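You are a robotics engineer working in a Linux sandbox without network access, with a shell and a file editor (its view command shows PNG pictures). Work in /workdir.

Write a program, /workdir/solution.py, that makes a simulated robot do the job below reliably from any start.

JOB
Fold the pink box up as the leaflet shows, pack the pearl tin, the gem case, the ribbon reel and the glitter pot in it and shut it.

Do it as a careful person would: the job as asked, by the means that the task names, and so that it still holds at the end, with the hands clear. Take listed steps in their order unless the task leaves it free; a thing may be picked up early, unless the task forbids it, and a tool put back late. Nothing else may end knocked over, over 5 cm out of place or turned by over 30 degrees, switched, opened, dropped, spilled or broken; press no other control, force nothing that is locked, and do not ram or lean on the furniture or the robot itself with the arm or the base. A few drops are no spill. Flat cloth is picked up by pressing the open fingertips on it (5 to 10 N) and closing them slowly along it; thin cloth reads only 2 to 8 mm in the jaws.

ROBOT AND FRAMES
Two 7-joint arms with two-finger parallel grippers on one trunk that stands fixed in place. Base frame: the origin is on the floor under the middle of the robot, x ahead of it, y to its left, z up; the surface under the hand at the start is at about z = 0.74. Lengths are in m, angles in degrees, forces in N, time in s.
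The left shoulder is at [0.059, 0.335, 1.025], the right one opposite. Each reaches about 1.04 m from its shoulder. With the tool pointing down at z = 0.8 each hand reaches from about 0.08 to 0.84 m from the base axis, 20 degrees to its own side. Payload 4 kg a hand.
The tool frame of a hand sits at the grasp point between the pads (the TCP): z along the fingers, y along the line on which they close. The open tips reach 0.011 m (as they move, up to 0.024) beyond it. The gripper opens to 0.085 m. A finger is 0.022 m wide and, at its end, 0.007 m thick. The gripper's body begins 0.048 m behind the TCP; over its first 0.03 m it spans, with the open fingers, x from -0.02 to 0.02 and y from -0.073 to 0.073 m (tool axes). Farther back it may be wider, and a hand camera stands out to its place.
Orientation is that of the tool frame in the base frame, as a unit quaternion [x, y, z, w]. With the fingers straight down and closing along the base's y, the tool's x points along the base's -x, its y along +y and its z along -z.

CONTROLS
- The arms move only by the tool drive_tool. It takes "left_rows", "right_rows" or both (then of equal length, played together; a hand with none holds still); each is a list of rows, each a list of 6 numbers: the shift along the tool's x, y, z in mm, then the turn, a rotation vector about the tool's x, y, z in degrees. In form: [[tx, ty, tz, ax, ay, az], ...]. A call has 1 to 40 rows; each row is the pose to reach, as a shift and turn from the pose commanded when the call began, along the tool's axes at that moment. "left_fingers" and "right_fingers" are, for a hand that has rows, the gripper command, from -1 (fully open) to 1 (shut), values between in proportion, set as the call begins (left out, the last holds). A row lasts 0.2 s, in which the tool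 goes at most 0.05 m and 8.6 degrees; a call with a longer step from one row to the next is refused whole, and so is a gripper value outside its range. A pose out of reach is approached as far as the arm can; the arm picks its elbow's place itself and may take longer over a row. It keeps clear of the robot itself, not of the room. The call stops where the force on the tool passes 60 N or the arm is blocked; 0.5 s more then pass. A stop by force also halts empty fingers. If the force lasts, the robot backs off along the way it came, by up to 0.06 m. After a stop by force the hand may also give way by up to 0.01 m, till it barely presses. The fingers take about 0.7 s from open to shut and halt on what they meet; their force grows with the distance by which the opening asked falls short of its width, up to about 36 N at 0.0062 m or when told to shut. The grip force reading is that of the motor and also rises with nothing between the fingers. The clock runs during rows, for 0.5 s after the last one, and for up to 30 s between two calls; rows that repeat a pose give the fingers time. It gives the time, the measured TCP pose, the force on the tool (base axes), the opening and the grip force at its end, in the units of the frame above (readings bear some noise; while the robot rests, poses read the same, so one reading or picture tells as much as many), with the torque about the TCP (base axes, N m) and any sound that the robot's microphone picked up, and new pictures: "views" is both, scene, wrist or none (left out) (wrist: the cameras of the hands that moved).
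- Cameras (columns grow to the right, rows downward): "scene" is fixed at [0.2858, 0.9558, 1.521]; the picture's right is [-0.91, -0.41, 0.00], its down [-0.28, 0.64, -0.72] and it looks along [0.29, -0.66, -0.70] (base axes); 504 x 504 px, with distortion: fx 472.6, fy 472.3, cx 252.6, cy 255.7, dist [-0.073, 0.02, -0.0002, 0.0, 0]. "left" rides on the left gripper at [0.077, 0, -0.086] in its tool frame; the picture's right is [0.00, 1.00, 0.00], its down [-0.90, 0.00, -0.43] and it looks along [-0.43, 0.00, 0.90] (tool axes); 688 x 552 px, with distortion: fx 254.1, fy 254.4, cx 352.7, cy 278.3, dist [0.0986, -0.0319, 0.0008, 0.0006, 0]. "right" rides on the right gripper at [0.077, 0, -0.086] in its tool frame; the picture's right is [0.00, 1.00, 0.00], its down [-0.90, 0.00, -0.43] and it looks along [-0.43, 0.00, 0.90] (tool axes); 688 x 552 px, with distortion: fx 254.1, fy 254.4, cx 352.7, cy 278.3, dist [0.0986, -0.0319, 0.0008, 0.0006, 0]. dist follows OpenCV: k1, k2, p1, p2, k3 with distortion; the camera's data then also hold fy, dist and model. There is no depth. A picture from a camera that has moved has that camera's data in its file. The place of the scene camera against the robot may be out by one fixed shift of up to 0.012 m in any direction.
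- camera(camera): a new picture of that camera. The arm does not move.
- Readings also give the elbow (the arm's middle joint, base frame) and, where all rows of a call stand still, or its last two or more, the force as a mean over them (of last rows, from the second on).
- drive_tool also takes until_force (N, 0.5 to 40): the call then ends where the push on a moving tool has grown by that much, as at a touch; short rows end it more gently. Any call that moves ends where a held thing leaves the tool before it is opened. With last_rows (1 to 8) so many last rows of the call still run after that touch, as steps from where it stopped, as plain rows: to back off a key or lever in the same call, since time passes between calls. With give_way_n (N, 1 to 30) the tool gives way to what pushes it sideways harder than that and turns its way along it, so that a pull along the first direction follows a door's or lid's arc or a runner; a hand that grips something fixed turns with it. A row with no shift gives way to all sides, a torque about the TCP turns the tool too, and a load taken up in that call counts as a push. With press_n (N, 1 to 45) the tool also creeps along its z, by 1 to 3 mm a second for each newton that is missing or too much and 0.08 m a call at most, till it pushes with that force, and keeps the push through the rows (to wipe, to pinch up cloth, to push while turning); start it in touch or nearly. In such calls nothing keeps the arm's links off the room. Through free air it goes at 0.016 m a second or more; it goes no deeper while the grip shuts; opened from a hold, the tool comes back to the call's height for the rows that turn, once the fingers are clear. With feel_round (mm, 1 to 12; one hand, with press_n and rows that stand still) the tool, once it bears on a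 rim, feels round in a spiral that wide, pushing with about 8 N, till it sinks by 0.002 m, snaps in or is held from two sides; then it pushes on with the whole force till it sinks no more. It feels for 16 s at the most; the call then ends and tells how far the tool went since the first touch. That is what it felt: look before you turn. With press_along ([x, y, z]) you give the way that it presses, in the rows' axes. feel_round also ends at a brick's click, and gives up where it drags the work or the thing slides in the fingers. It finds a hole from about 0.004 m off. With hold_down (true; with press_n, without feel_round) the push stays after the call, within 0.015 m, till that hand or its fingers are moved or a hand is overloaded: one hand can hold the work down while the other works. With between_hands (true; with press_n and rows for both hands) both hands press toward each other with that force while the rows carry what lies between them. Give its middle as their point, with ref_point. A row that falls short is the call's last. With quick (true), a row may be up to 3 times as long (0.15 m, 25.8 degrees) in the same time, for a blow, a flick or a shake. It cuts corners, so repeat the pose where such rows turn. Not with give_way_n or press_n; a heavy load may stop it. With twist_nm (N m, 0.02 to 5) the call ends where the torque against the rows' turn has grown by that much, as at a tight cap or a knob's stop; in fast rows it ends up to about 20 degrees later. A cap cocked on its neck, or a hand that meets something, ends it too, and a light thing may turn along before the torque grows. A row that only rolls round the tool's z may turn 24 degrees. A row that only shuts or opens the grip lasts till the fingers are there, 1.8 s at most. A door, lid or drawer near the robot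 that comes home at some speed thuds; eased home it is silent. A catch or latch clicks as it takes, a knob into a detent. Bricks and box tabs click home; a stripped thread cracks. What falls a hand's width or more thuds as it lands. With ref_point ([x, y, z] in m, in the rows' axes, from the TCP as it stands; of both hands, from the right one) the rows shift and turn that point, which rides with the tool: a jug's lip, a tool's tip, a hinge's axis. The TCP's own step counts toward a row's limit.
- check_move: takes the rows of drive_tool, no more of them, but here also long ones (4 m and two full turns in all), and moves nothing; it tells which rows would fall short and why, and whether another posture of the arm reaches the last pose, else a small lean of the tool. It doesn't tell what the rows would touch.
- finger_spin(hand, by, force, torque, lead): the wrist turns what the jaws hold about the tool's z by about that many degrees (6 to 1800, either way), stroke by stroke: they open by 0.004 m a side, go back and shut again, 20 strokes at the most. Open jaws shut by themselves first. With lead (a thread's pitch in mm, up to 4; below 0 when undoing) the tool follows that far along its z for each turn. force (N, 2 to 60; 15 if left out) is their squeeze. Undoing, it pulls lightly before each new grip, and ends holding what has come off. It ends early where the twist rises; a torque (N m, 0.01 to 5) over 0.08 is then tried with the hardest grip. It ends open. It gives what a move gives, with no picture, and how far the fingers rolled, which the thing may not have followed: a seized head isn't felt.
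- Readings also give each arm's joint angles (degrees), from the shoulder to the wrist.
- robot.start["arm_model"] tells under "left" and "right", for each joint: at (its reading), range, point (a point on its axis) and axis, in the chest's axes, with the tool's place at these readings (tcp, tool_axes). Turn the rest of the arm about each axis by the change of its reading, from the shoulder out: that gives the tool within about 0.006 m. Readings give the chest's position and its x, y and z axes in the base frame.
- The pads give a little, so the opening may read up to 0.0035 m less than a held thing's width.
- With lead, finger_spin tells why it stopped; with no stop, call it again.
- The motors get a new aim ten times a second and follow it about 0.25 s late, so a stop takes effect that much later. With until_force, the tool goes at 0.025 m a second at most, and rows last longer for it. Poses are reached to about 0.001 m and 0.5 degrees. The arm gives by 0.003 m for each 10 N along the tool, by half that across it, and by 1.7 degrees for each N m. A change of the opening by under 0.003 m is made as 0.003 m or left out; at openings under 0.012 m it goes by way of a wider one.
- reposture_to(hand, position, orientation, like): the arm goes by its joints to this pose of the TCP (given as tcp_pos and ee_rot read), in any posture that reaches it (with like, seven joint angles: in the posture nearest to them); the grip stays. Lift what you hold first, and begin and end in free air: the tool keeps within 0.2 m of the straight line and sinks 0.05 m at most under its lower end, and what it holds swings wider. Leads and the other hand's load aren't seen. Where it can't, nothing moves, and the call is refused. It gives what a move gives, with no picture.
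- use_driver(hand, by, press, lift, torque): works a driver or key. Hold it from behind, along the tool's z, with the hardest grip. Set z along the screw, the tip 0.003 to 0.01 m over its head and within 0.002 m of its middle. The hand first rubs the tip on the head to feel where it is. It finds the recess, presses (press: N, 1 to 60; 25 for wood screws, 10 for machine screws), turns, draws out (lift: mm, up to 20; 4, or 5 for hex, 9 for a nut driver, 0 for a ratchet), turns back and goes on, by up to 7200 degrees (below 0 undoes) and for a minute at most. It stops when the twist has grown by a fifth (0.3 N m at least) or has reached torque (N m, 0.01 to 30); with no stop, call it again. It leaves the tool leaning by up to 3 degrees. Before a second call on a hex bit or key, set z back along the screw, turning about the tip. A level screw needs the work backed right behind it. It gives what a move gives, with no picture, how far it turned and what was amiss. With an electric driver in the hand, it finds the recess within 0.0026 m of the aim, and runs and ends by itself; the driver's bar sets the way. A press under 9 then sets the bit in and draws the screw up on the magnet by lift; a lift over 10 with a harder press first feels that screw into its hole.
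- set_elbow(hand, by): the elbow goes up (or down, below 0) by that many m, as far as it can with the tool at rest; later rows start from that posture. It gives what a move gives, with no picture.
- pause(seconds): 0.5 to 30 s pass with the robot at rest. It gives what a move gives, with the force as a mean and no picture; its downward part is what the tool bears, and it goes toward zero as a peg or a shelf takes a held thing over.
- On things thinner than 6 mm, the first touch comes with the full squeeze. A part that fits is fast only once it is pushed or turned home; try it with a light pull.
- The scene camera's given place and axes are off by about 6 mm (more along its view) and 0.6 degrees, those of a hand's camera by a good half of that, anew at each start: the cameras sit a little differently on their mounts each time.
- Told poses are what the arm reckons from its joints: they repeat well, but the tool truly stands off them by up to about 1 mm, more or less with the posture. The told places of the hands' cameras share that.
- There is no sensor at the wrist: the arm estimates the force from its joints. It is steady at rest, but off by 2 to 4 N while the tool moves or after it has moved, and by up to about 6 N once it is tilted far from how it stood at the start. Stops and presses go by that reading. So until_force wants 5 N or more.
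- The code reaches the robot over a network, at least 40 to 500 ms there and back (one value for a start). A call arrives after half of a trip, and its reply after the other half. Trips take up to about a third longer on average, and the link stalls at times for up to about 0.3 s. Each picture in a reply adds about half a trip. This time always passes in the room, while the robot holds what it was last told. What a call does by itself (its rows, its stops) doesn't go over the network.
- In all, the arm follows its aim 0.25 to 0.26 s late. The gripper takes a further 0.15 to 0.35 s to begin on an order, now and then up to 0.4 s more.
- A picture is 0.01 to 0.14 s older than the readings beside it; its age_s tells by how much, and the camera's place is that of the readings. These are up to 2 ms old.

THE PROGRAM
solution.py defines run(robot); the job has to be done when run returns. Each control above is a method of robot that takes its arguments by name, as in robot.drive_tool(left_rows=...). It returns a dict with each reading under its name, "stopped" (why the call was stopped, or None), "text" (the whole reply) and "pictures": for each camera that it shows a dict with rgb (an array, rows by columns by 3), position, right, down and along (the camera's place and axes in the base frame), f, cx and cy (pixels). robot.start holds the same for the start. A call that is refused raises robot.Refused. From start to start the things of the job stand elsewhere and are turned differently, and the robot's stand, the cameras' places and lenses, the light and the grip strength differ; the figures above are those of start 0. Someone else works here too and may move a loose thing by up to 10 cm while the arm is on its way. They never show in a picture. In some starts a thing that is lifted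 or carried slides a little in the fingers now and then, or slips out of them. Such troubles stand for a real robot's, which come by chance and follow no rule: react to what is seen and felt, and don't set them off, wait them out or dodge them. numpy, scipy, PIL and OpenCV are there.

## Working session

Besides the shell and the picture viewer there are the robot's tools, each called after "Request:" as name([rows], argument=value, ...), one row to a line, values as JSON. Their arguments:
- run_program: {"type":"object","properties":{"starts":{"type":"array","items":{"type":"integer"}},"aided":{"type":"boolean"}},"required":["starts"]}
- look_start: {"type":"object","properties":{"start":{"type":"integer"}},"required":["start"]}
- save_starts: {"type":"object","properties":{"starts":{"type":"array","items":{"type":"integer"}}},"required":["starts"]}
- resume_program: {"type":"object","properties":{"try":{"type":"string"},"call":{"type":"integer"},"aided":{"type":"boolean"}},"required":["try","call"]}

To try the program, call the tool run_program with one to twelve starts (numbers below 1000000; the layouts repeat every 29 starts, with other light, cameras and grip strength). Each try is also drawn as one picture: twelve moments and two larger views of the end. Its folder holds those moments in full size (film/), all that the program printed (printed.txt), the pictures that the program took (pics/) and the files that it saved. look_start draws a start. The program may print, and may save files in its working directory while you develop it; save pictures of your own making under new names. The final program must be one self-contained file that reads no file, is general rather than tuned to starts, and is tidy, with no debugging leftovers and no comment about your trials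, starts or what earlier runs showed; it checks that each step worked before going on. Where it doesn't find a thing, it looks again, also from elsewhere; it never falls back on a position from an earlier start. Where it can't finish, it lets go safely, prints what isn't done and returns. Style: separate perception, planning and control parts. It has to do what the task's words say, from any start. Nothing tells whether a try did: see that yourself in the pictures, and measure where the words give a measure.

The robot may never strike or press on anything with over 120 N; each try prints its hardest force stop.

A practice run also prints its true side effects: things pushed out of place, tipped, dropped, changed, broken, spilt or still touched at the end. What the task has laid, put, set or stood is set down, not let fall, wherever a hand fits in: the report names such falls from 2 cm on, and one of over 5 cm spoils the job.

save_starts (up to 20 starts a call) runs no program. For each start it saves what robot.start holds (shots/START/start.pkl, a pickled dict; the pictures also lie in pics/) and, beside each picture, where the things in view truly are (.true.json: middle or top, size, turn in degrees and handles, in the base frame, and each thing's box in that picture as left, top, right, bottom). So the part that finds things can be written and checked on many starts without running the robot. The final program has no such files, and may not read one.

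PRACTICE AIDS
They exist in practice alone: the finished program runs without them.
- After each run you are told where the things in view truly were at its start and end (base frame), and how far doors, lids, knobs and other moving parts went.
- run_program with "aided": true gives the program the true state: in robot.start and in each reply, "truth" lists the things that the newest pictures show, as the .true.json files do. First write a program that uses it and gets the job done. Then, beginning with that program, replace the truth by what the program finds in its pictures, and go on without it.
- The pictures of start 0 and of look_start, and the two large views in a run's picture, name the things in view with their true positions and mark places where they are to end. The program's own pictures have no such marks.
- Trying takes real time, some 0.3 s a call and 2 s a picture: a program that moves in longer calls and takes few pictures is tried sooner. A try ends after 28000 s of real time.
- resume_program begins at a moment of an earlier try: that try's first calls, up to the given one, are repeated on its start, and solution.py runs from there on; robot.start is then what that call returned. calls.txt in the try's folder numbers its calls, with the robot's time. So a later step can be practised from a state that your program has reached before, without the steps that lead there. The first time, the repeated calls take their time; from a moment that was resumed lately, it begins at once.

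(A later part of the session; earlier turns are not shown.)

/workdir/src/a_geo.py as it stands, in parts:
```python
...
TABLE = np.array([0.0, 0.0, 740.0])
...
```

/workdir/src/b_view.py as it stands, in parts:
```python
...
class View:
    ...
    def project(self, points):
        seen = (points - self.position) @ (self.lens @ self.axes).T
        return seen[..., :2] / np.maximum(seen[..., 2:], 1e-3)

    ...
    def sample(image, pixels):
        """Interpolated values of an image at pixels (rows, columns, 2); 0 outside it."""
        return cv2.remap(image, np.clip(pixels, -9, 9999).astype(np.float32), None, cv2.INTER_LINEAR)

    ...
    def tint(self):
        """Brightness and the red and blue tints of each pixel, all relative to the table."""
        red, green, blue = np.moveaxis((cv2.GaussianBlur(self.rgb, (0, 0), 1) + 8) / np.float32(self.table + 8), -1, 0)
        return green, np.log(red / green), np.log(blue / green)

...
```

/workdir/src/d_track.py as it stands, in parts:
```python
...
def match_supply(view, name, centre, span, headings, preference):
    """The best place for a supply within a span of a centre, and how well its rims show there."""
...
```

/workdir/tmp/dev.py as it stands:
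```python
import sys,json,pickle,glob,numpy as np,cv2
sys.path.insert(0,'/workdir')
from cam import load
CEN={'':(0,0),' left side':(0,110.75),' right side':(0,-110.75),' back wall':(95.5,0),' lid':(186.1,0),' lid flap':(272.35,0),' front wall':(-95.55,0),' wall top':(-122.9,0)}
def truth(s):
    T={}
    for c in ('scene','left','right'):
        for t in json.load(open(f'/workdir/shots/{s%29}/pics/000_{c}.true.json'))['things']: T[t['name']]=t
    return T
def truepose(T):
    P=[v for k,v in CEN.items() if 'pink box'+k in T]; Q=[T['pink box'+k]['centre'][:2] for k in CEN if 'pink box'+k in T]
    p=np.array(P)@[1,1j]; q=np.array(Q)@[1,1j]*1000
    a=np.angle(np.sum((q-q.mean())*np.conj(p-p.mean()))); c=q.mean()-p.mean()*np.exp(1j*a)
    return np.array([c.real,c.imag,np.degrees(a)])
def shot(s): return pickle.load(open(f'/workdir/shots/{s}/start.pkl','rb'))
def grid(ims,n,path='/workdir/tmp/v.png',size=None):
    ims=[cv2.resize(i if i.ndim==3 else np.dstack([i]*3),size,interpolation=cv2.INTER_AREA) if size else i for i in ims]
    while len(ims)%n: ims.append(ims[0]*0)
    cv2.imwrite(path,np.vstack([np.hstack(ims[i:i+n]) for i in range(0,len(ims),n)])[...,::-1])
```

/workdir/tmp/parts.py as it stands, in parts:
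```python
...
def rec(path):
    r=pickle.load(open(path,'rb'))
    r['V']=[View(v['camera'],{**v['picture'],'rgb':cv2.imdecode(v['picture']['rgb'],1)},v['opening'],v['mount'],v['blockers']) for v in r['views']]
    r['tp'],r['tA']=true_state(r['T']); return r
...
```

Request:
run_program(starts=[29,32,33,30,35,37], aided=true)

```text
start 29: the program ran to its end; ended at 824 s after 397 calls; force stops 0; side effects: none; picture: runs/061_start29/film.png
truly, at the start (base frame, m): pink box middle [0.52, 0.167, 0.741], turned -77.0 degrees; pearl tin middle [0.489, -0.076, 0.754], turned -8.0 degrees; pink box inside top [0.522, 0.167, 0.743], turned -77.0 degrees; gem case middle [0.572, -0.088, 0.754], turned -8.0 degrees; ribbon reel middle [0.476, -0.159, 0.754], turned -8.0 degrees; glitter pot middle [0.559, -0.172, 0.754], turned -8.0 degrees; pink box left side middle [0.496, 0.275, 0.741], turned to 0.0 degrees (shut 90.0, open 0.0); supplies tray middle [0.524, -0.124, 0.745], turned -8.0 degrees; pink box front wall middle [0.427, 0.146, 0.741], turned to -0.0 degrees (shut 90.0, open 0.0); pink box left front ear middle [0.401, 0.253, 0.741], turned to -0.0 degrees (shut 90.0, open 0.0); pink box left back ear middle [0.589, 0.296, 0.741], turned to 0.0 degrees (shut 90.0, open 0.0); pink box back wall middle [0.614, 0.188, 0.741], turned to -0.0 degrees (shut 90.0, open 0.0); pink box wall top middle [0.4, 0.139, 0.741], turned to -0.0 degrees (shut 90.0, open 0.0); pink box inner wall middle [0.374, 0.133, 0.741], turned to 0.0 degrees (shut 90.0, open 0.0); pink box right side middle [0.545, 0.059, 0.741], turned to 0.0 degrees (shut 90.0, open 0.0); pink box right front ear middle [0.45, 0.037, 0.741], turned to -0.0 degrees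 (shut 90.0, open 0.0)
truly, at the end (base frame, m): pink box right lid wing middle [0.412, 0.098, 0.77], turned to 101.0 degrees (shut 90.0, open 0.0); pink box left lid wing middle [0.402, 0.255, 0.77], turned to 101.2 degrees (shut 90.0, open 0.0); pink box right side middle [0.409, 0.091, 0.766], turned to 91.6 degrees (shut 90.0, open 0.0); pink box left side middle [0.398, 0.263, 0.766], turned to 89.6 degrees (shut 90.0, open 0.0); pink box lid middle [0.41, 0.177, 0.788], turned to 93.1 degrees (shut 90.0, open 0.0); pink box back wall middle [0.475, 0.181, 0.766], turned to 88.3 degrees (shut 90.0, open 0.0); pink box wall top middle [0.335, 0.172, 0.79], turned to 83.1 degrees (shut 90.0, open 0.0); pink box lid flap middle [0.343, 0.172, 0.767], turned to 86.8 degrees (shut 90.0, open 0.0); pink box inner wall middle [0.339, 0.172, 0.767], turned to 95.9 degrees (shut 90.0, open 0.0); pink box front wall middle [0.332, 0.172, 0.766], turned to 89.4 degrees (shut 90.0, open 0.0); supplies tray middle [0.524, -0.124, 0.745], turned -8.0 degrees
truly, parts that move: pink box left side turns from 90 (shut) to 0 (open) degrees: 0 at the start, 0 to 146.6 on the way, 89.6 at the end; pink box front wall turns from 90 (shut) to 0 (open) degrees: -0 at the start, -0.1 to 90.6 on the way, 89.4 at the end; pink box left front ear turns from 90 (shut) to 0 (open) degrees: -0 at the start, -27.9 to 144.9 on the way, 89.6 at the end; pink box left back ear turns from 90 (shut) to 0 (open) degrees: 0 at the start, -27.9 to 170.2 on the way, 96.6 at the end; pink box back wall turns from 90 (shut) to 0 (open) degrees: -0 at the start, -0.7 to 91 on the way, 88.3 at the end; pink box wall top turns from 90 (shut) to 0 (open) degrees: -0 at the start, -0 to 84.1 on the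 way, 83.1 at the end; pink box inner wall turns from 90 (shut) to 0 (open) degrees: 0 at the start, 0 to 124.7 on the way, 95.9 at the end; pink box right side turns from 90 (shut) to 0 (open) degrees: 0 at the start, 0 to 146 on the way, 91.6 at the end

start 32: the program ran to its end; ended at 314 s after 153 calls; force stops 0; side effects: none; picture: runs/061_start32/film.png
truly, at the start (base frame, m): pink box middle [0.473, 0.016, 0.741], turned -86.0 degrees; pearl tin middle [0.479, -0.29, 0.754], turned 172.0 degrees; pink box inside top [0.474, 0.016, 0.743], turned -86.0 degrees; gem case middle [0.396, -0.278, 0.754], turned 172.0 degrees; ribbon reel middle [0.491, -0.207, 0.754], turned 172.0 degrees; glitter pot middle [0.408, -0.195, 0.754], turned 172.0 degrees; pink box front wall middle [0.377, 0.01, 0.741], turned to -0.0 degrees (shut 90.0, open 0.0); pink box wall top middle [0.35, 0.008, 0.741], turned to -0.0 degrees (shut 90.0, open 0.0); pink box inner wall middle [0.323, 0.006, 0.741], turned to 0.0 degrees (shut 90.0, open 0.0); pink box right front ear middle [0.383, -0.101, 0.741], turned to -0.0 degrees (shut 90.0, open 0.0); pink box left front ear middle [0.368, 0.12, 0.741], turned to -0.0 degrees (shut 90.0, open 0.0); pink box right side middle [0.48, -0.094, 0.741], turned to 0.0 degrees (shut 90.0, open 0.0); pink box left side middle [0.465, 0.127, 0.741], turned to 0.0 degrees (shut 90.0, open 0.0); pink box back wall middle [0.568, 0.022, 0.741], turned to -0.0 degrees (shut 90.0, open 0.0); pink box right back ear middle [0.575, -0.088, 0.741], turned to 0.0 degrees (shut 90.0, open 0.0); pink box left back ear middle [0.56, 0.133, 0.741], turned to 0.0 degrees (shut 90.0, open 0.0)
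truly, at the end (base frame, m): pink box middle [0.508, 0.047, 0.742], turned -97.0 degrees; pearl tin middle [0.479, -0.29, 0.754], turned 172.0 degrees; pink box inside top [0.51, 0.047, 0.743], turned -97.0 degrees; gem case middle [0.396, -0.278, 0.754], turned 172.0 degrees; ribbon reel middle [0.491, -0.207, 0.754], turned 172.0 degrees; glitter pot middle [0.408, -0.195, 0.754], turned 172.0 degrees; pink box left side middle [0.519, 0.133, 0.766], turned to 89.6 degrees (shut 90.0, open 0.0); pink box right side middle [0.498, -0.039, 0.766], turned to 89.6 degrees (shut 90.0, open 0.0); pink box left back ear middle [0.613, 0.129, 0.766], turned to -17.0 degrees (shut 90.0, open 0.0); pink box right back ear middle [0.591, -0.056, 0.766], turned to -11.7 degrees (shut 90.0, open 0.0); pink box left front ear middle [0.447, 0.112, 0.766], turned to 89.6 degrees (shut 90.0, open 0.0); pink box right front ear middle [0.434, -0.002, 0.766], turned to 89.6 degrees (shut 90.0, open 0.0); pink box wall top middle [0.44, 0.055, 0.789], turned to 91.3 degrees (shut 90.0, open 0.0); pink box inner wall middle [0.444, 0.055, 0.766], turned to 87.9 degrees (shut 90.0, open 0.0); pink box front wall middle [0.437, 0.055, 0.766], turned to 89.4 degrees (shut 90.0, open 0.0); pink box back wall middle [0.604, 0.035, 0.742], turned to -0.4 degrees (shut 90.0, open 0.0)
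truly, parts that move: pink box front wall turns from 90 (shut) to 0 (open) degrees: -0 at the start, -0 to 90.6 on the way, 89.4 at the end; pink box wall top turns from 90 (shut) to 0 (open) degrees: -0 at the start, -0 to 92.5 on the way, 91.3 at the end; pink box inner wall turns from 90 (shut) to 0 (open) degrees: 0 at the start, 0 to 126.9 on the way, 87.9 at the end; pink box right front ear turns from 90 (shut) to 0 (open) degrees: -0 at the start, -25.8 to 144.2 on the way, 89.6 at the end; pink box left front ear turns from 90 (shut) to 0 (open) degrees: -0 at the start, -35.1 to 148.5 on the way, 89.6 at the end; pink box right side turns from 90 (shut) to 0 (open) degrees: 0 at the start, 0 to 145.3 on the way, 89.6 at the end; pink box left side turns from 90 (shut) to 0 (open) degrees: 0 at the start, 0 to 148.3 on the way, 89.6 at the end; pink box back wall turns from 90 (shut) to 0 (open) degrees: -0 at the start, -0.7 to 0.4 on the way, -0.4 at the end
Giving up: right hand out of reach, approached as far as the arm can: row 1 (row 1: joint 6, 7 at its end (1 is at the shoulder); short by 0.0 m and 8.0 deg. Not done: roll the front wall and lock it, turn in the left back ear, turn in the right back ear, crease the left wing, crease the right wing, crease the flap, raise the back wall, pack the supplies, shut the lid

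start 33: the program ran to its end; ended at 934 s after 444 calls; force stops 0; side effects: none; picture: runs/061_start33/film.png
truly, at the start (base frame, m): pink box middle [0.52, 0.155, 0.741], turned -122.0 degrees; pearl tin middle [0.395, -0.066, 0.754], turned -52.0 degrees; pink box inside top [0.521, 0.154, 0.743], turned -122.0 degrees; gem case middle [0.447, -0.133, 0.754], turned -52.0 degrees; ribbon reel middle [0.329, -0.118, 0.754], turned -52.0 degrees; glitter pot middle [0.38, -0.184, 0.754], turned -52.0 degrees; pink box back wall middle [0.601, 0.104, 0.741], turned to -0.0 degrees (shut 90.0, open 0.0); pink box front wall middle [0.439, 0.206, 0.741], turned to -0.0 degrees (shut 90.0, open 0.0); pink box right side middle [0.461, 0.061, 0.741], turned to 0.0 degrees (shut 90.0, open 0.0); pink box left side middle [0.579, 0.249, 0.741], turned to 0.0 degrees (shut 90.0, open 0.0); pink box wall top middle [0.416, 0.22, 0.741], turned to -0.0 degrees (shut 90.0, open 0.0); pink box right back ear middle [0.542, 0.011, 0.741], turned to 0.0 degrees (shut 90.0, open 0.0); pink box left back ear middle [0.659, 0.198, 0.741], turned to 0.0 degrees (shut 90.0, open 0.0); pink box right front ear middle [0.379, 0.113, 0.741], turned to -0.0 degrees (shut 90.0, open 0.0); pink box left front ear middle [0.496, 0.3, 0.741], turned to -0.0 degrees (shut 90.0, open 0.0); pink box inner wall middle [0.393, 0.235, 0.741], turned to 0.0 degrees (shut 90.0, open 0.0)
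truly, at the end (base frame, m): pink box middle [0.398, 0.186, 0.741], turned -85.0 degrees; pink box right lid wing middle [0.409, 0.109, 0.77], turned to 101.2 degrees (shut 90.0, open 0.0); pink box left lid wing middle [0.394, 0.265, 0.77], turned to 101.2 degrees (shut 90.0, open 0.0); pink box right side middle [0.406, 0.101, 0.766], turned to 91.6 degrees (shut 90.0, open 0.0); pink box left side middle [0.39, 0.273, 0.766], turned to 89.7 degrees (shut 90.0, open 0.0); pink box lid middle [0.404, 0.187, 0.788], turned to 92.7 degrees (shut 90.0, open 0.0); pink box back wall middle [0.47, 0.193, 0.766], turned to 88.5 degrees (shut 90.0, open 0.0); pink box wall top middle [0.33, 0.18, 0.79], turned to 82.8 degrees (shut 90.0, open 0.0); pink box lid flap middle [0.337, 0.181, 0.767], turned to 87.2 degrees (shut 90.0, open 0.0); pink box inner wall middle [0.333, 0.181, 0.767], turned to 96.2 degrees (shut 90.0, open 0.0); pink box front wall middle [0.326, 0.18, 0.766], turned to 89.4 degrees (shut 90.0, open 0.0); supplies tray middle [0.388, -0.125, 0.745], turned -52.0 degrees; box leaflet middle [0.797, 0.521, 0.873], turned -93.0 degrees
truly, parts that move: pink box back wall turns from 90 (shut) to 0 (open) degrees: -0 at the start, -0.7 to 90.9 on the way, 88.5 at the end; pink box front wall turns from 90 (shut) to 0 (open) degrees: -0 at the start, -0.1 to 90.6 on the way, 89.4 at the end; pink box right side turns from 90 (shut) to 0 (open) degrees: 0 at the start, 0 to 146.7 on the way, 91.6 at the end; pink box left side turns from 90 (shut) to 0 (open) degrees: 0 at the start, 0 to 145.7 on the way, 89.7 at the end; pink box wall top turns from 90 (shut) to 0 (open) degrees: -0 at the start, -0 to 83.9 on the way, 82.8 at the end; pink box right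 back ear turns from 90 (shut) to 0 (open) degrees: 0 at the start, -27.9 to 169.9 on the way, 100.3 at the end; pink box left back ear turns from 90 (shut) to 0 (open) degrees: 0 at the start, -26.7 to 169.1 on the way, 97.8 at the end; pink box right front ear turns from 90 (shut) to 0 (open) degrees: -0 at the start, -27.9 to 149.3 on the way, 89.6 at the end

start 30: the program ran to its end; ended at 443 s after 214 calls; force stops 0; side effects: none; picture: runs/061_start30/film.png
truly, at the start (base frame, m): pink box middle [0.53, 0.141, 0.741], turned -12.0 degrees; pearl tin middle [0.534, -0.214, 0.754], turned 71.0 degrees; pink box inside top [0.53, 0.142, 0.743], turned -12.0 degrees; gem case middle [0.561, -0.134, 0.754], turned 71.0 degrees; ribbon reel middle [0.613, -0.241, 0.754], turned 71.0 degrees; glitter pot middle [0.64, -0.162, 0.754], turned 71.0 degrees; pink box left side middle [0.422, 0.164, 0.741], turned to 0.0 degrees (shut 90.0, open 0.0); pink box left front ear middle [0.401, 0.069, 0.741], turned to -0.0 degrees (shut 90.0, open 0.0); pink box front wall middle [0.509, 0.047, 0.741], turned to -0.0 degrees (shut 90.0, open 0.0); supplies tray middle [0.587, -0.188, 0.745], turned 71.0 degrees; pink box left back ear middle [0.442, 0.257, 0.741], turned to 0.0 degrees (shut 90.0, open 0.0); pink box wall top middle [0.503, 0.02, 0.741], turned to -0.0 degrees (shut 90.0, open 0.0); pink box back wall middle [0.55, 0.234, 0.741], turned to -0.0 degrees (shut 90.0, open 0.0); pink box inner wall middle [0.498, -0.006, 0.741], turned to 0.0 degrees (shut 90.0, open 0.0); pink box right side middle [0.638, 0.117, 0.741], turned to 0.0 degrees (shut 90.0, open 0.0); pink box right front ear middle [0.617, 0.022, 0.741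], turned to -0.0 degrees (shut 90.0, open 0.0)
truly, at the end (base frame, m): pink box middle [0.482, 0.081, 0.741], turned -93.0 degrees; pearl tin middle [0.534, -0.214, 0.754], turned 71.0 degrees; pink box inside top [0.484, 0.081, 0.743], turned -93.0 degrees; gem case middle [0.561, -0.134, 0.754], turned 71.0 degrees; ribbon reel middle [0.613, -0.241, 0.754], turned 71.0 degrees; glitter pot middle [0.64, -0.162, 0.754], turned 71.0 degrees; pink box right back ear middle [0.572, -0.013, 0.765], turned to -0.9 degrees (shut 90.0, open 0.0); pink box right side middle [0.477, -0.008, 0.766], turned to 83.6 degrees (shut 90.0, open 0.0); pink box left side middle [0.486, 0.17, 0.766], turned to 83.3 degrees (shut 90.0, open 0.0); pink box left back ear middle [0.581, 0.172, 0.765], turned to -14.3 degrees (shut 90.0, open 0.0); pink box left front ear middle [0.409, 0.146, 0.769], turned to 74.8 degrees (shut 90.0, open 0.0); pink box right front ear middle [0.38, -0.004, 0.765], turned to -0.8 degrees (shut 90.0, open 0.0); pink box back wall middle [0.577, 0.076, 0.742], turned to 0.0 degrees (shut 90.0, open 0.0); pink box right lid wing middle [0.666, -0.028, 0.742], turned to 0.0 degrees (shut 90.0, open 0.0); pink box left lid wing middle [0.676, 0.172, 0.742], turned to 0.0 degrees (shut 90.0, open 0.0); supplies tray middle [0.587, -0.188, 0.745], turned 71.0 degrees
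truly, parts that move: pink box left side turns from 90 (shut) to 0 (open) degrees: 0 at the start, 0 to 147.3 on the way, 83.3 at the end; pink box left front ear turns from 90 (shut) to 0 (open) degrees: -0 at the start, -30.5 to 148.7 on the way, 74.8 at the end; pink box front wall turns from 90 (shut) to 0 (open) degrees: -0 at the start, -0.1 to 0.4 on the way, 0.2 at the end; pink box left back ear turns from 90 (shut) to 0 (open) degrees: 0 at the start, -30.5 to 0.1 on the way, -14.3 at the end; pink box wall top turns from 90 (shut) to 0 (open) degrees: -0 at the start, -1 to 4.9 on the way, 4.9 at the end; pink box back wall turns from 90 (shut) to 0 (open) degrees: -0 at the start, -0.4 to 0.4 on the way, 0 at the end; pink box inner wall turns from 90 (shut) to 0 (open) degrees: 0 at the start, -1.5 to 0 on the way, -1.2 at the end; pink box right side turns from 90 (shut) to 0 (open) degrees: 0 at the start, 0 to 141.2 on the way, 83.6 at the end
roll the front wall and lock it: the inner wall is not between the fingers
roll the front wall and lock it: the inner wall is not between the fingers
roll the front wall and lock it: the inner wall is not between the fingers
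roll the front wall and lock it: the inner wall is not between the fingers
Giving up: it does not come right. Not done: roll the front wall and lock it, turn in the left back ear, turn in the right back ear, crease the left wing, crease the right wing, crease the flap, raise the back wall, pack the supplies, shut the lid

start 35: the program ran to its end; ended at 784 s after 394 calls; force stops 0; side effects: none; picture: runs/061_start35/film.png
truly, at the start (base frame, m): pink box middle [0.459, 0.121, 0.741], turned -99.0 degrees; pearl tin middle [0.458, -0.216, 0.754], turned 137.0 degrees; pink box inside top [0.46, 0.12, 0.743], turned -99.0 degrees; gem case middle [0.397, -0.159, 0.754], turned 137.0 degrees; ribbon reel middle [0.515, -0.154, 0.754], turned 137.0 degrees; glitter pot middle [0.454, -0.097, 0.754], turned 137.0 degrees; pink box left side middle [0.477, 0.23, 0.741], turned to 0.0 degrees (shut 90.0, open 0.0); pink box left back ear middle [0.571, 0.214, 0.741], turned to 0.0 degrees (shut 90.0, open 0.0); pink box back wall middle [0.553, 0.105, 0.741], turned to -0.0 degrees (shut 90.0, open 0.0); pink box left lid wing middle [0.662, 0.189, 0.741], turned to 0.0 degrees (shut 90.0, open 0.0); pink box left front ear middle [0.38, 0.245, 0.741], turned to -0.0 degrees (shut 90.0, open 0.0); pink box lid middle [0.642, 0.09, 0.741], turned to 0.0 degrees (shut 90.0, open 0.0); pink box front wall middle [0.364, 0.136, 0.741], turned to -0.0 degrees (shut 90.0, open 0.0); pink box right side middle [0.441, 0.011, 0.741], turned to 0.0 degrees (shut 90.0, open 0.0); pink box wall top middle [0.337, 0.141, 0.741], turned to -0.0 degrees (shut 90.0, open 0.0); pink box right back ear middle [0.535, -0.004, 0.741], turned to 0.0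 degrees (shut 90.0, open 0.0)
truly, at the end (base frame, m): pink box right lid wing middle [0.416, 0.097, 0.77], turned to 100.9 degrees (shut 90.0, open 0.0); pink box left lid wing middle [0.403, 0.253, 0.77], turned to 100.1 degrees (shut 90.0, open 0.0); pink box right side middle [0.413, 0.089, 0.766], turned to 91.6 degrees (shut 90.0, open 0.0); pink box left side middle [0.399, 0.261, 0.766], turned to 89.6 degrees (shut 90.0, open 0.0); pink box lid middle [0.412, 0.175, 0.788], turned to 92.6 degrees (shut 90.0, open 0.0); pink box back wall middle [0.478, 0.181, 0.766], turned to 88.7 degrees (shut 90.0, open 0.0); pink box wall top middle [0.338, 0.169, 0.79], turned to 87.5 degrees (shut 90.0, open 0.0); pink box lid flap middle [0.346, 0.17, 0.767], turned to 87.3 degrees (shut 90.0, open 0.0); pink box inner wall middle [0.342, 0.169, 0.766], turned to 91.6 degrees (shut 90.0, open 0.0); pink box front wall middle [0.335, 0.169, 0.766], turned to 89.4 degrees (shut 90.0, open 0.0); supplies tray middle [0.456, -0.157, 0.745], turned 137.0 degrees; box leaflet middle [0.841, 0.456, 0.873], turned -76.0 degrees
truly, parts that move: pink box left side turns from 90 (shut) to 0 (open) degrees: 0 at the start, 0 to 148.5 on the way, 89.6 at the end; pink box left back ear turns from 90 (shut) to 0 (open) degrees: 0 at the start, -35.9 to 167.2 on the way, 99.4 at the end; pink box back wall turns from 90 (shut) to 0 (open) degrees: -0 at the start, -0.7 to 90.9 on the way, 88.7 at the end; pink box left lid wing turns from 90 (shut) to 0 (open) degrees: 0 at the start, 0 to 171.2 on the way, 100.1 at the end; pink box left front ear turns from 90 (shut) to 0 (open) degrees: -0 at the start, -35.9 to 148.2 on the way, 89.6 at the end; pink box lid turns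 from 90 (shut) to 0 (open) degrees: 0 at the start, -0.2 to 92.6 on the way, 92.6 at the end; pink box front wall turns from 90 (shut) to 0 (open) degrees: -0 at the start, -0 to 90.6 on the way, 89.4 at the end; pink box right side turns from 90 (shut) to 0 (open) degrees: 0 at the start, 0 to 146.5 on the way, 91.6 at the end

start 37: the program ran to its end; ended at 872 s after 398 calls; force stops 0; side effects: none; picture: runs/061_start37/film.png
truly, at the start (base frame, m): pink box middle [0.498, 0.17, 0.741], turned 35.0 degrees; pearl tin middle [0.441, -0.094, 0.754], turned 0.0 degrees; pink box inside top [0.497, 0.171, 0.743], turned 35.0 degrees; gem case middle [0.525, -0.094, 0.754], turned 0.0 degrees; ribbon reel middle [0.442, -0.178, 0.754], turned 0.0 degrees; glitter pot middle [0.526, -0.178, 0.754], turned 0.0 degrees; supplies tray middle [0.483, -0.136, 0.745], turned 0.0 degrees; pink box right back ear middle [0.535, 0.311, 0.741], turned to 0.0 degrees (shut 90.0, open 0.0); pink box back wall middle [0.444, 0.248, 0.741], turned to -0.0 degrees (shut 90.0, open 0.0); pink box right side middle [0.589, 0.232, 0.741], turned to -0.0 degrees (shut 90.0, open 0.0); pink box right lid wing middle [0.473, 0.382, 0.741], turned to 0.0 degrees (shut 90.0, open 0.0); pink box lid middle [0.392, 0.323, 0.741], turned to -0.0 degrees (shut 90.0, open 0.0); pink box right front ear middle [0.644, 0.152, 0.741], turned to -0.0 degrees (shut 90.0, open 0.0); pink box left back ear middle [0.353, 0.185, 0.741], turned to 0.0 degrees (shut 90.0, open 0.0); pink box front wall middle [0.552, 0.091, 0.741], turned to -0.0 degrees (shut 90.0, open 0.0); pink box left side middle [0.407, 0.107, 0.741], turned to 0.0 degrees (shut 90.0, open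 0.0)
truly, at the end (base frame, m): pink box left lid wing middle [0.393, 0.221, 0.774], turned to 100.8 degrees (shut 90.0, open 0.0); pink box right lid wing middle [0.405, 0.064, 0.774], turned to 99.7 degrees (shut 90.0, open 0.0); pink box left side middle [0.39, 0.229, 0.766], turned to 88.7 degrees (shut 90.0, open 0.0); pink box right side middle [0.403, 0.055, 0.766], turned to 88.6 degrees (shut 90.0, open 0.0); pink box lid middle [0.403, 0.143, 0.792], turned to 89.4 degrees (shut 90.0, open 0.0); pink box back wall middle [0.468, 0.148, 0.766], turned to 88.6 degrees (shut 90.0, open 0.0); pink box right front ear middle [0.33, 0.079, 0.766], turned to 84.2 degrees (shut 90.0, open 0.0); pink box lid flap middle [0.333, 0.137, 0.775], turned to 81.5 degrees (shut 90.0, open 0.0); pink box left front ear middle [0.294, 0.233, 0.765], turned to -22.5 degrees (shut 90.0, open 0.0); pink box inner wall middle [0.304, 0.135, 0.791], turned to 69.2 degrees (shut 90.0, open 0.0); pink box wall top middle [0.286, 0.134, 0.774], turned to 38.6 degrees (shut 90.0, open 0.0); pink box front wall middle [0.306, 0.135, 0.756], turned to 36.8 degrees (shut 90.0, open 0.0); supplies tray middle [0.483, -0.136, 0.745], turned 0.0 degrees; box leaflet middle [0.804, 0.4, 0.873], turned -77.0 degrees
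truly, parts that move: pink box right back ear turns from 90 (shut) to 0 (open) degrees: 0 at the start, -27.9 to 169.2 on the way, 98.7 at the end; pink box back wall turns from 90 (shut) to 0 (open) degrees: -0 at the start, -0.9 to 91.1 on the way, 88.6 at the end; pink box right side turns from 90 (shut) to 0 (open) degrees: -0 at the start, -0 to 146.7 on the way, 88.6 at the end; pink box right lid wing turns from 90 (shut) to 0 (open) degrees: 0 at the start, 0 to 169.8 on the way, 99.7 at the end; pink box lid turns from 90 (shut) to 0 (open) degrees: -0 at the start, -1.2 to 90.5 on the way, 89.4 at the end; pink box right front ear turns from 90 (shut) to 0 (open) degrees: -0 at the start, -27.9 to 150.6 on the way, 84.2 at the end; pink box left back ear turns from 90 (shut) to 0 (open) degrees: 0 at the start, -25.9 to 170.1 on the way, 98.6 at the end; pink box front wall turns from 90 (shut) to 0 (open) degrees: -0 at the start, -0 to 90.7 on the way, 36.8 at the end
```

```bash
cd /workdir && for s in 30 37 32; do echo == $s; cat runs/061_start$s/log.txt | cut -c1-170; done; for s in 29 33 35; do echo == $s; grep -E "survey|STOP|moved|near" runs/061_start$s/log.txt; tail -2 runs/061_start$s/log.txt; done
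```

```text
== 30
32s survey [530. 141.  77.] err [ 0.1 -0.2 -0.2] tray [ 584. -192.  -19.] q0.59 err [-3. -4.] easel [714. 310.  -5.] edge 346.0
37s 2 look [530 142  77] err [ 0.4  0.5 -0.4] q0.87  
95s 4 look [530 144  77] err [ 0.2  0.6 -0.7] q0.67 RS 84/84 RFE 96/-1 RBE -2/-1 
133s 6 look [472  84  -3] err [ 0.6 -0.2  0.1] q0.80  
175s 8 look [473  84  -3] err [ 0.7 -0.2 -0.4] q0.82 LS 87/88 LFE -16/-14 LBE -16/-14 
199s 10 look [474  85  -2] err [ 1.   0.6 -0.3] q0.78 LFE 75/75 
261s 12 look [476  84  -3] err [ 0.4  0.1 -0.5] q0.80 FW 1/0 WT 0/2 IW 0/-1 clicks 0
320s 14 look [478  83  -3] err [ 1.2  0.2 -0.5] q0.79 FW 1/0 WT -2/2 IW 2/-1 clicks 0
382s 16 look [481  82  -3] err [ 0.9 -0.1  0.1] q0.76 FW 3/0 WT -2/5 IW 2/-1 clicks 0
443s 18 look [483  81  -3] err [ 1.   0.4 -0.1] q0.77 FW 3/0 WT -2/5 IW 2/-1 clicks 0
== 37
34s survey [499. 170. 125.] err [ 0.8  0.  -0.1] tray [ 483. -134.    0.] q0.60 err [-0.  2.] easel [765. 179.  13.] edge 298.0
40s 2 look [499 170 125] err [0.8 0.3 0.1] q0.95  
116s 4 look [505 173 124] err [1.2 0.9 0.3] q0.80 LS 87/87 LFE 90/-12 LBE -12/-12 
167s 6 look [431 144   4] err [-0.   0.6  0.5] q0.89  
209s 8 look [432 143   5] err [-0.   0.3  0.6] q0.75 RS 87/88 RFE -12/-13 RBE -14/-13 
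237s 10 look [432 144   4] err [0.2 0.9 0.4] q0.77 RFE 78/76 
318s STOP drive_tool stopped in row 3 (right hand): the held thing left the tool; the commanded pose is now the measured one
344s 12 look [459 139  -4] err [1.2 2.4 0.1] q0.52 FW 96/53 WT 82/38 IW 92/69 clicks 0
389s 14 look [453 135  -3] err [ 0.3 -0.8  0.8] q0.56 LBE 102/101 
427s 16 look [450 135  -3] err [-0.  -0.8  0.9] q0.52 RBE 102/101 
473s 18 look [452 137  -3] err [ 0.1 -0.8  0.8] q0.50 LW 101/101 
509s 20 look [454 138  -3] err [-0.3 -0.4  0.6] q0.45 RW 99/100 
545s 22 look [395 138   2] err [ 0.2 -0.4  0.4] q0.47  
580s 24 look [396 139   2] err [ 0.2 -0.9  0.4] q0.48 FLAP 49/49 
656s 26 look [398 140   3] err [-0.2  0.2  0.2] q0.46 BW 40/40 
671s 28 supplies pea[  32 -236]e2 gem[ 114 -239]e2 rib[  27 -320]e1 gli NONE
675s 29 near pearl tin [0.8 0.7]
696s 31 supplies pea[27 36]e3 gem[ 114 -239]e2 rib[  27 -320]e1 gli NONE
700s 32 near gem case [-0.2  0.7]
721s 34 supplies pea[28 36]e3 gem[ 26 -35]e2 rib[  27 -321]e1 gli NONE
726s 35 near ribbon reel [-1.2 -0.3]
748s 37 supplies pea[27 35]e2 gem[ 26 -35]e2 rib[-31  34]e3 gli NONE
753s 39 supplies pea[27 35]e2 gem[ 25 -36]e1 rib[-30  34]e2 gli NONE
758s 41 supplies pea[27 36]e3 gem[ 25 -35]e2 rib[-31  35]e4 gli[ 109 -322]e3
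762s 42 near glitter pot [-0.2  1.7]
784s 44 supplies pea[26 35]e2 gem[ 23 -36]e3 rib[-32  34]e4 gli[-31 -36]e1
796s 45 look [398 140   3] err [0.4 0.2 0.2] q0.47  
871s 47 look [398 141   5] err [ 2.1 -0.7  0.5] q0.56 BW 88/89 LID 124/89 FLAP 86/82 
== 32
35s survey [471.  16.   4.] err [-1.9 -0.5 -0.4] tray [ 442. -244.   -9.] q0.51 err [-2. -2.] easel [616. 235.  -6.] edge 244.0
41s 2 look [472  16   3] err [-1.2  0.  -0.6] q0.95  
86s 4 look [473  16   4] err [-1.1 -0.4 -0.4] q0.88 LS 87/88 LFE -16/-17 LBE -16/-17 
122s 6 look [502  46  -7] err [-1.2 -0.6 -0.1] q0.90  
167s 8 look [504  48  -7] err [-1.1 -0.1 -0. ] q0.80 RS 87/87 RFE -12/-12 RBE -12/-12 
196s 10 look [505  49  -7] err [-0.7 -0.2 -0.3] q0.76 LFE 79/75 
222s 12 look [506  48  -7] err [-1.   0.1 -0. ] q0.77 RFE 76/74 
== 29
34s survey [520. 167.  13.] err [-0.2 -0.3 -0.1] tray [ 529. -122.   -9.] q0.54 err [5. 2.] easel [707. 368.   4.] edge 247.0
639s 31 near pearl tin [ 0.3 -1.3]
664s 34 near gem case [-0.7 -2.3]
689s 37 near ribbon reel [ 0.3 -2.3]
715s 40 near glitter pot [ 0.3 -0.3]
750s 43 look [405 174   2] err [-0.2 -0.1 -0.2] q0.64  
823s 45 look [403 176   3] err [ 0.4 -0.2 -0.6] q0.77 BW 89/88 LID 93/93 FLAP 41/87 
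== 33
34s survey [520. 155. -32.] err [-0.2  0.5 -0.1] tray [ 392. -126.   38.] q0.53 err [ 4. -1.] easel [691. 319.  -5.] edge 247.0
746s 35 near pearl tin [ 0.9 -0.6]
774s 38 near gem case [-1.1 -0.6]
802s 41 near ribbon reel [-1.1 -1.6]
826s 44 near glitter pot [ 0.9 -1.6]
858s 47 look [401 185   2] err [ 1.1  1.9 -0.5] q0.56  
934s 49 look [399 187   5] err [ 0.8  1.  -0.3] q0.80 BW 89/88 LID 92/93 FLAP 86/88 
== 35
33s survey [458. 120.  -9.] err [-0.7 -1.1  0. ] tray [ 456. -156.  -41.] q0.52 err [0. 1.] easel [802. 230.  12.] edge 247.0
607s 31 near pearl tin [ 1.3 -0.4]
633s 34 near gem case [-0.7 -0.4]
657s 37 near ribbon reel [-0.7 -1.4]
682s 40 near glitter pot [ 1.3 -0.4]
714s 43 look [410 171   3] err [-0.4 -0.4  0.4] q0.64  
784s 45 look [407 174   5] err [ 0.9 -1.2  0.2] q0.82 BW 89/89 LID 92/93 FLAP 86/88 
```

```bash
cd /workdir && tail -14 runs/061_start32/calls.txt | cut -c1-260; cat > tmp/t_x.py <<'E'
exec(open('/workdir/tmp/parts.py').read())
r=rec('runs/061_start37/rec028_supply.pkl'); v=r['V'][0]
c=1000*np.array(r['T']['glitter pot']['centre'])-TABLE
print(match_supply(v,'glitter pot',c,20,[0],lambda p:0*p[:,0]),c,[v.sample(m,v.project(c+10*Z)[None,None]) for m in v.tint()],v.table)
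print(match_supply(v,'glitter pot',0.6*r['tray']+0.4*r['place'],310,[0],lambda p:0*p[:,0]))
ims=[np.clip(v.rgb,0,255).astype(np.uint8)[:460]]
r=rec('runs/061_start37/rec012_look.pkl'); ims+=[np.clip(v.rgb,0,255).astype(np.uint8)[:460] for v in r['V']]
r=rec('runs/061_start37/rec004_look.pkl'); ims+=[np.clip(v.rgb,0,255).astype(np.uint8)[:460] for v in r['V'][:1]]
grid(ims,2)
E
python3 tmp/t_x.py
```

```text
139 292.3 s drive_tool
140 293.6 s drive_tool
141 296.6 s drive_tool
142 297.4 s drive_tool
143 298.9 s drive_tool
144 300.8 s drive_tool
145 302.6 s drive_tool
146 304.1 s drive_tool
147 305.3 s drive_tool
148 306.4 s drive_tool
149 307.4 s drive_tool
150 309.1 s drive_tool
151 312.8 s drive_tool
152 313.8 s drive_tool
(array([ 522., -164.,    0.]), np.float32(0.22591197)) [ 526. -178.   14.] [array([[1.7]], dtype=float32), array([[-0.]], dtype=float32), array([[-0.1]], dtype=float32)] [142.4 137.9 132. ]
(array([270.8, 289.7,   0. ]), np.float32(0.24104056))
```

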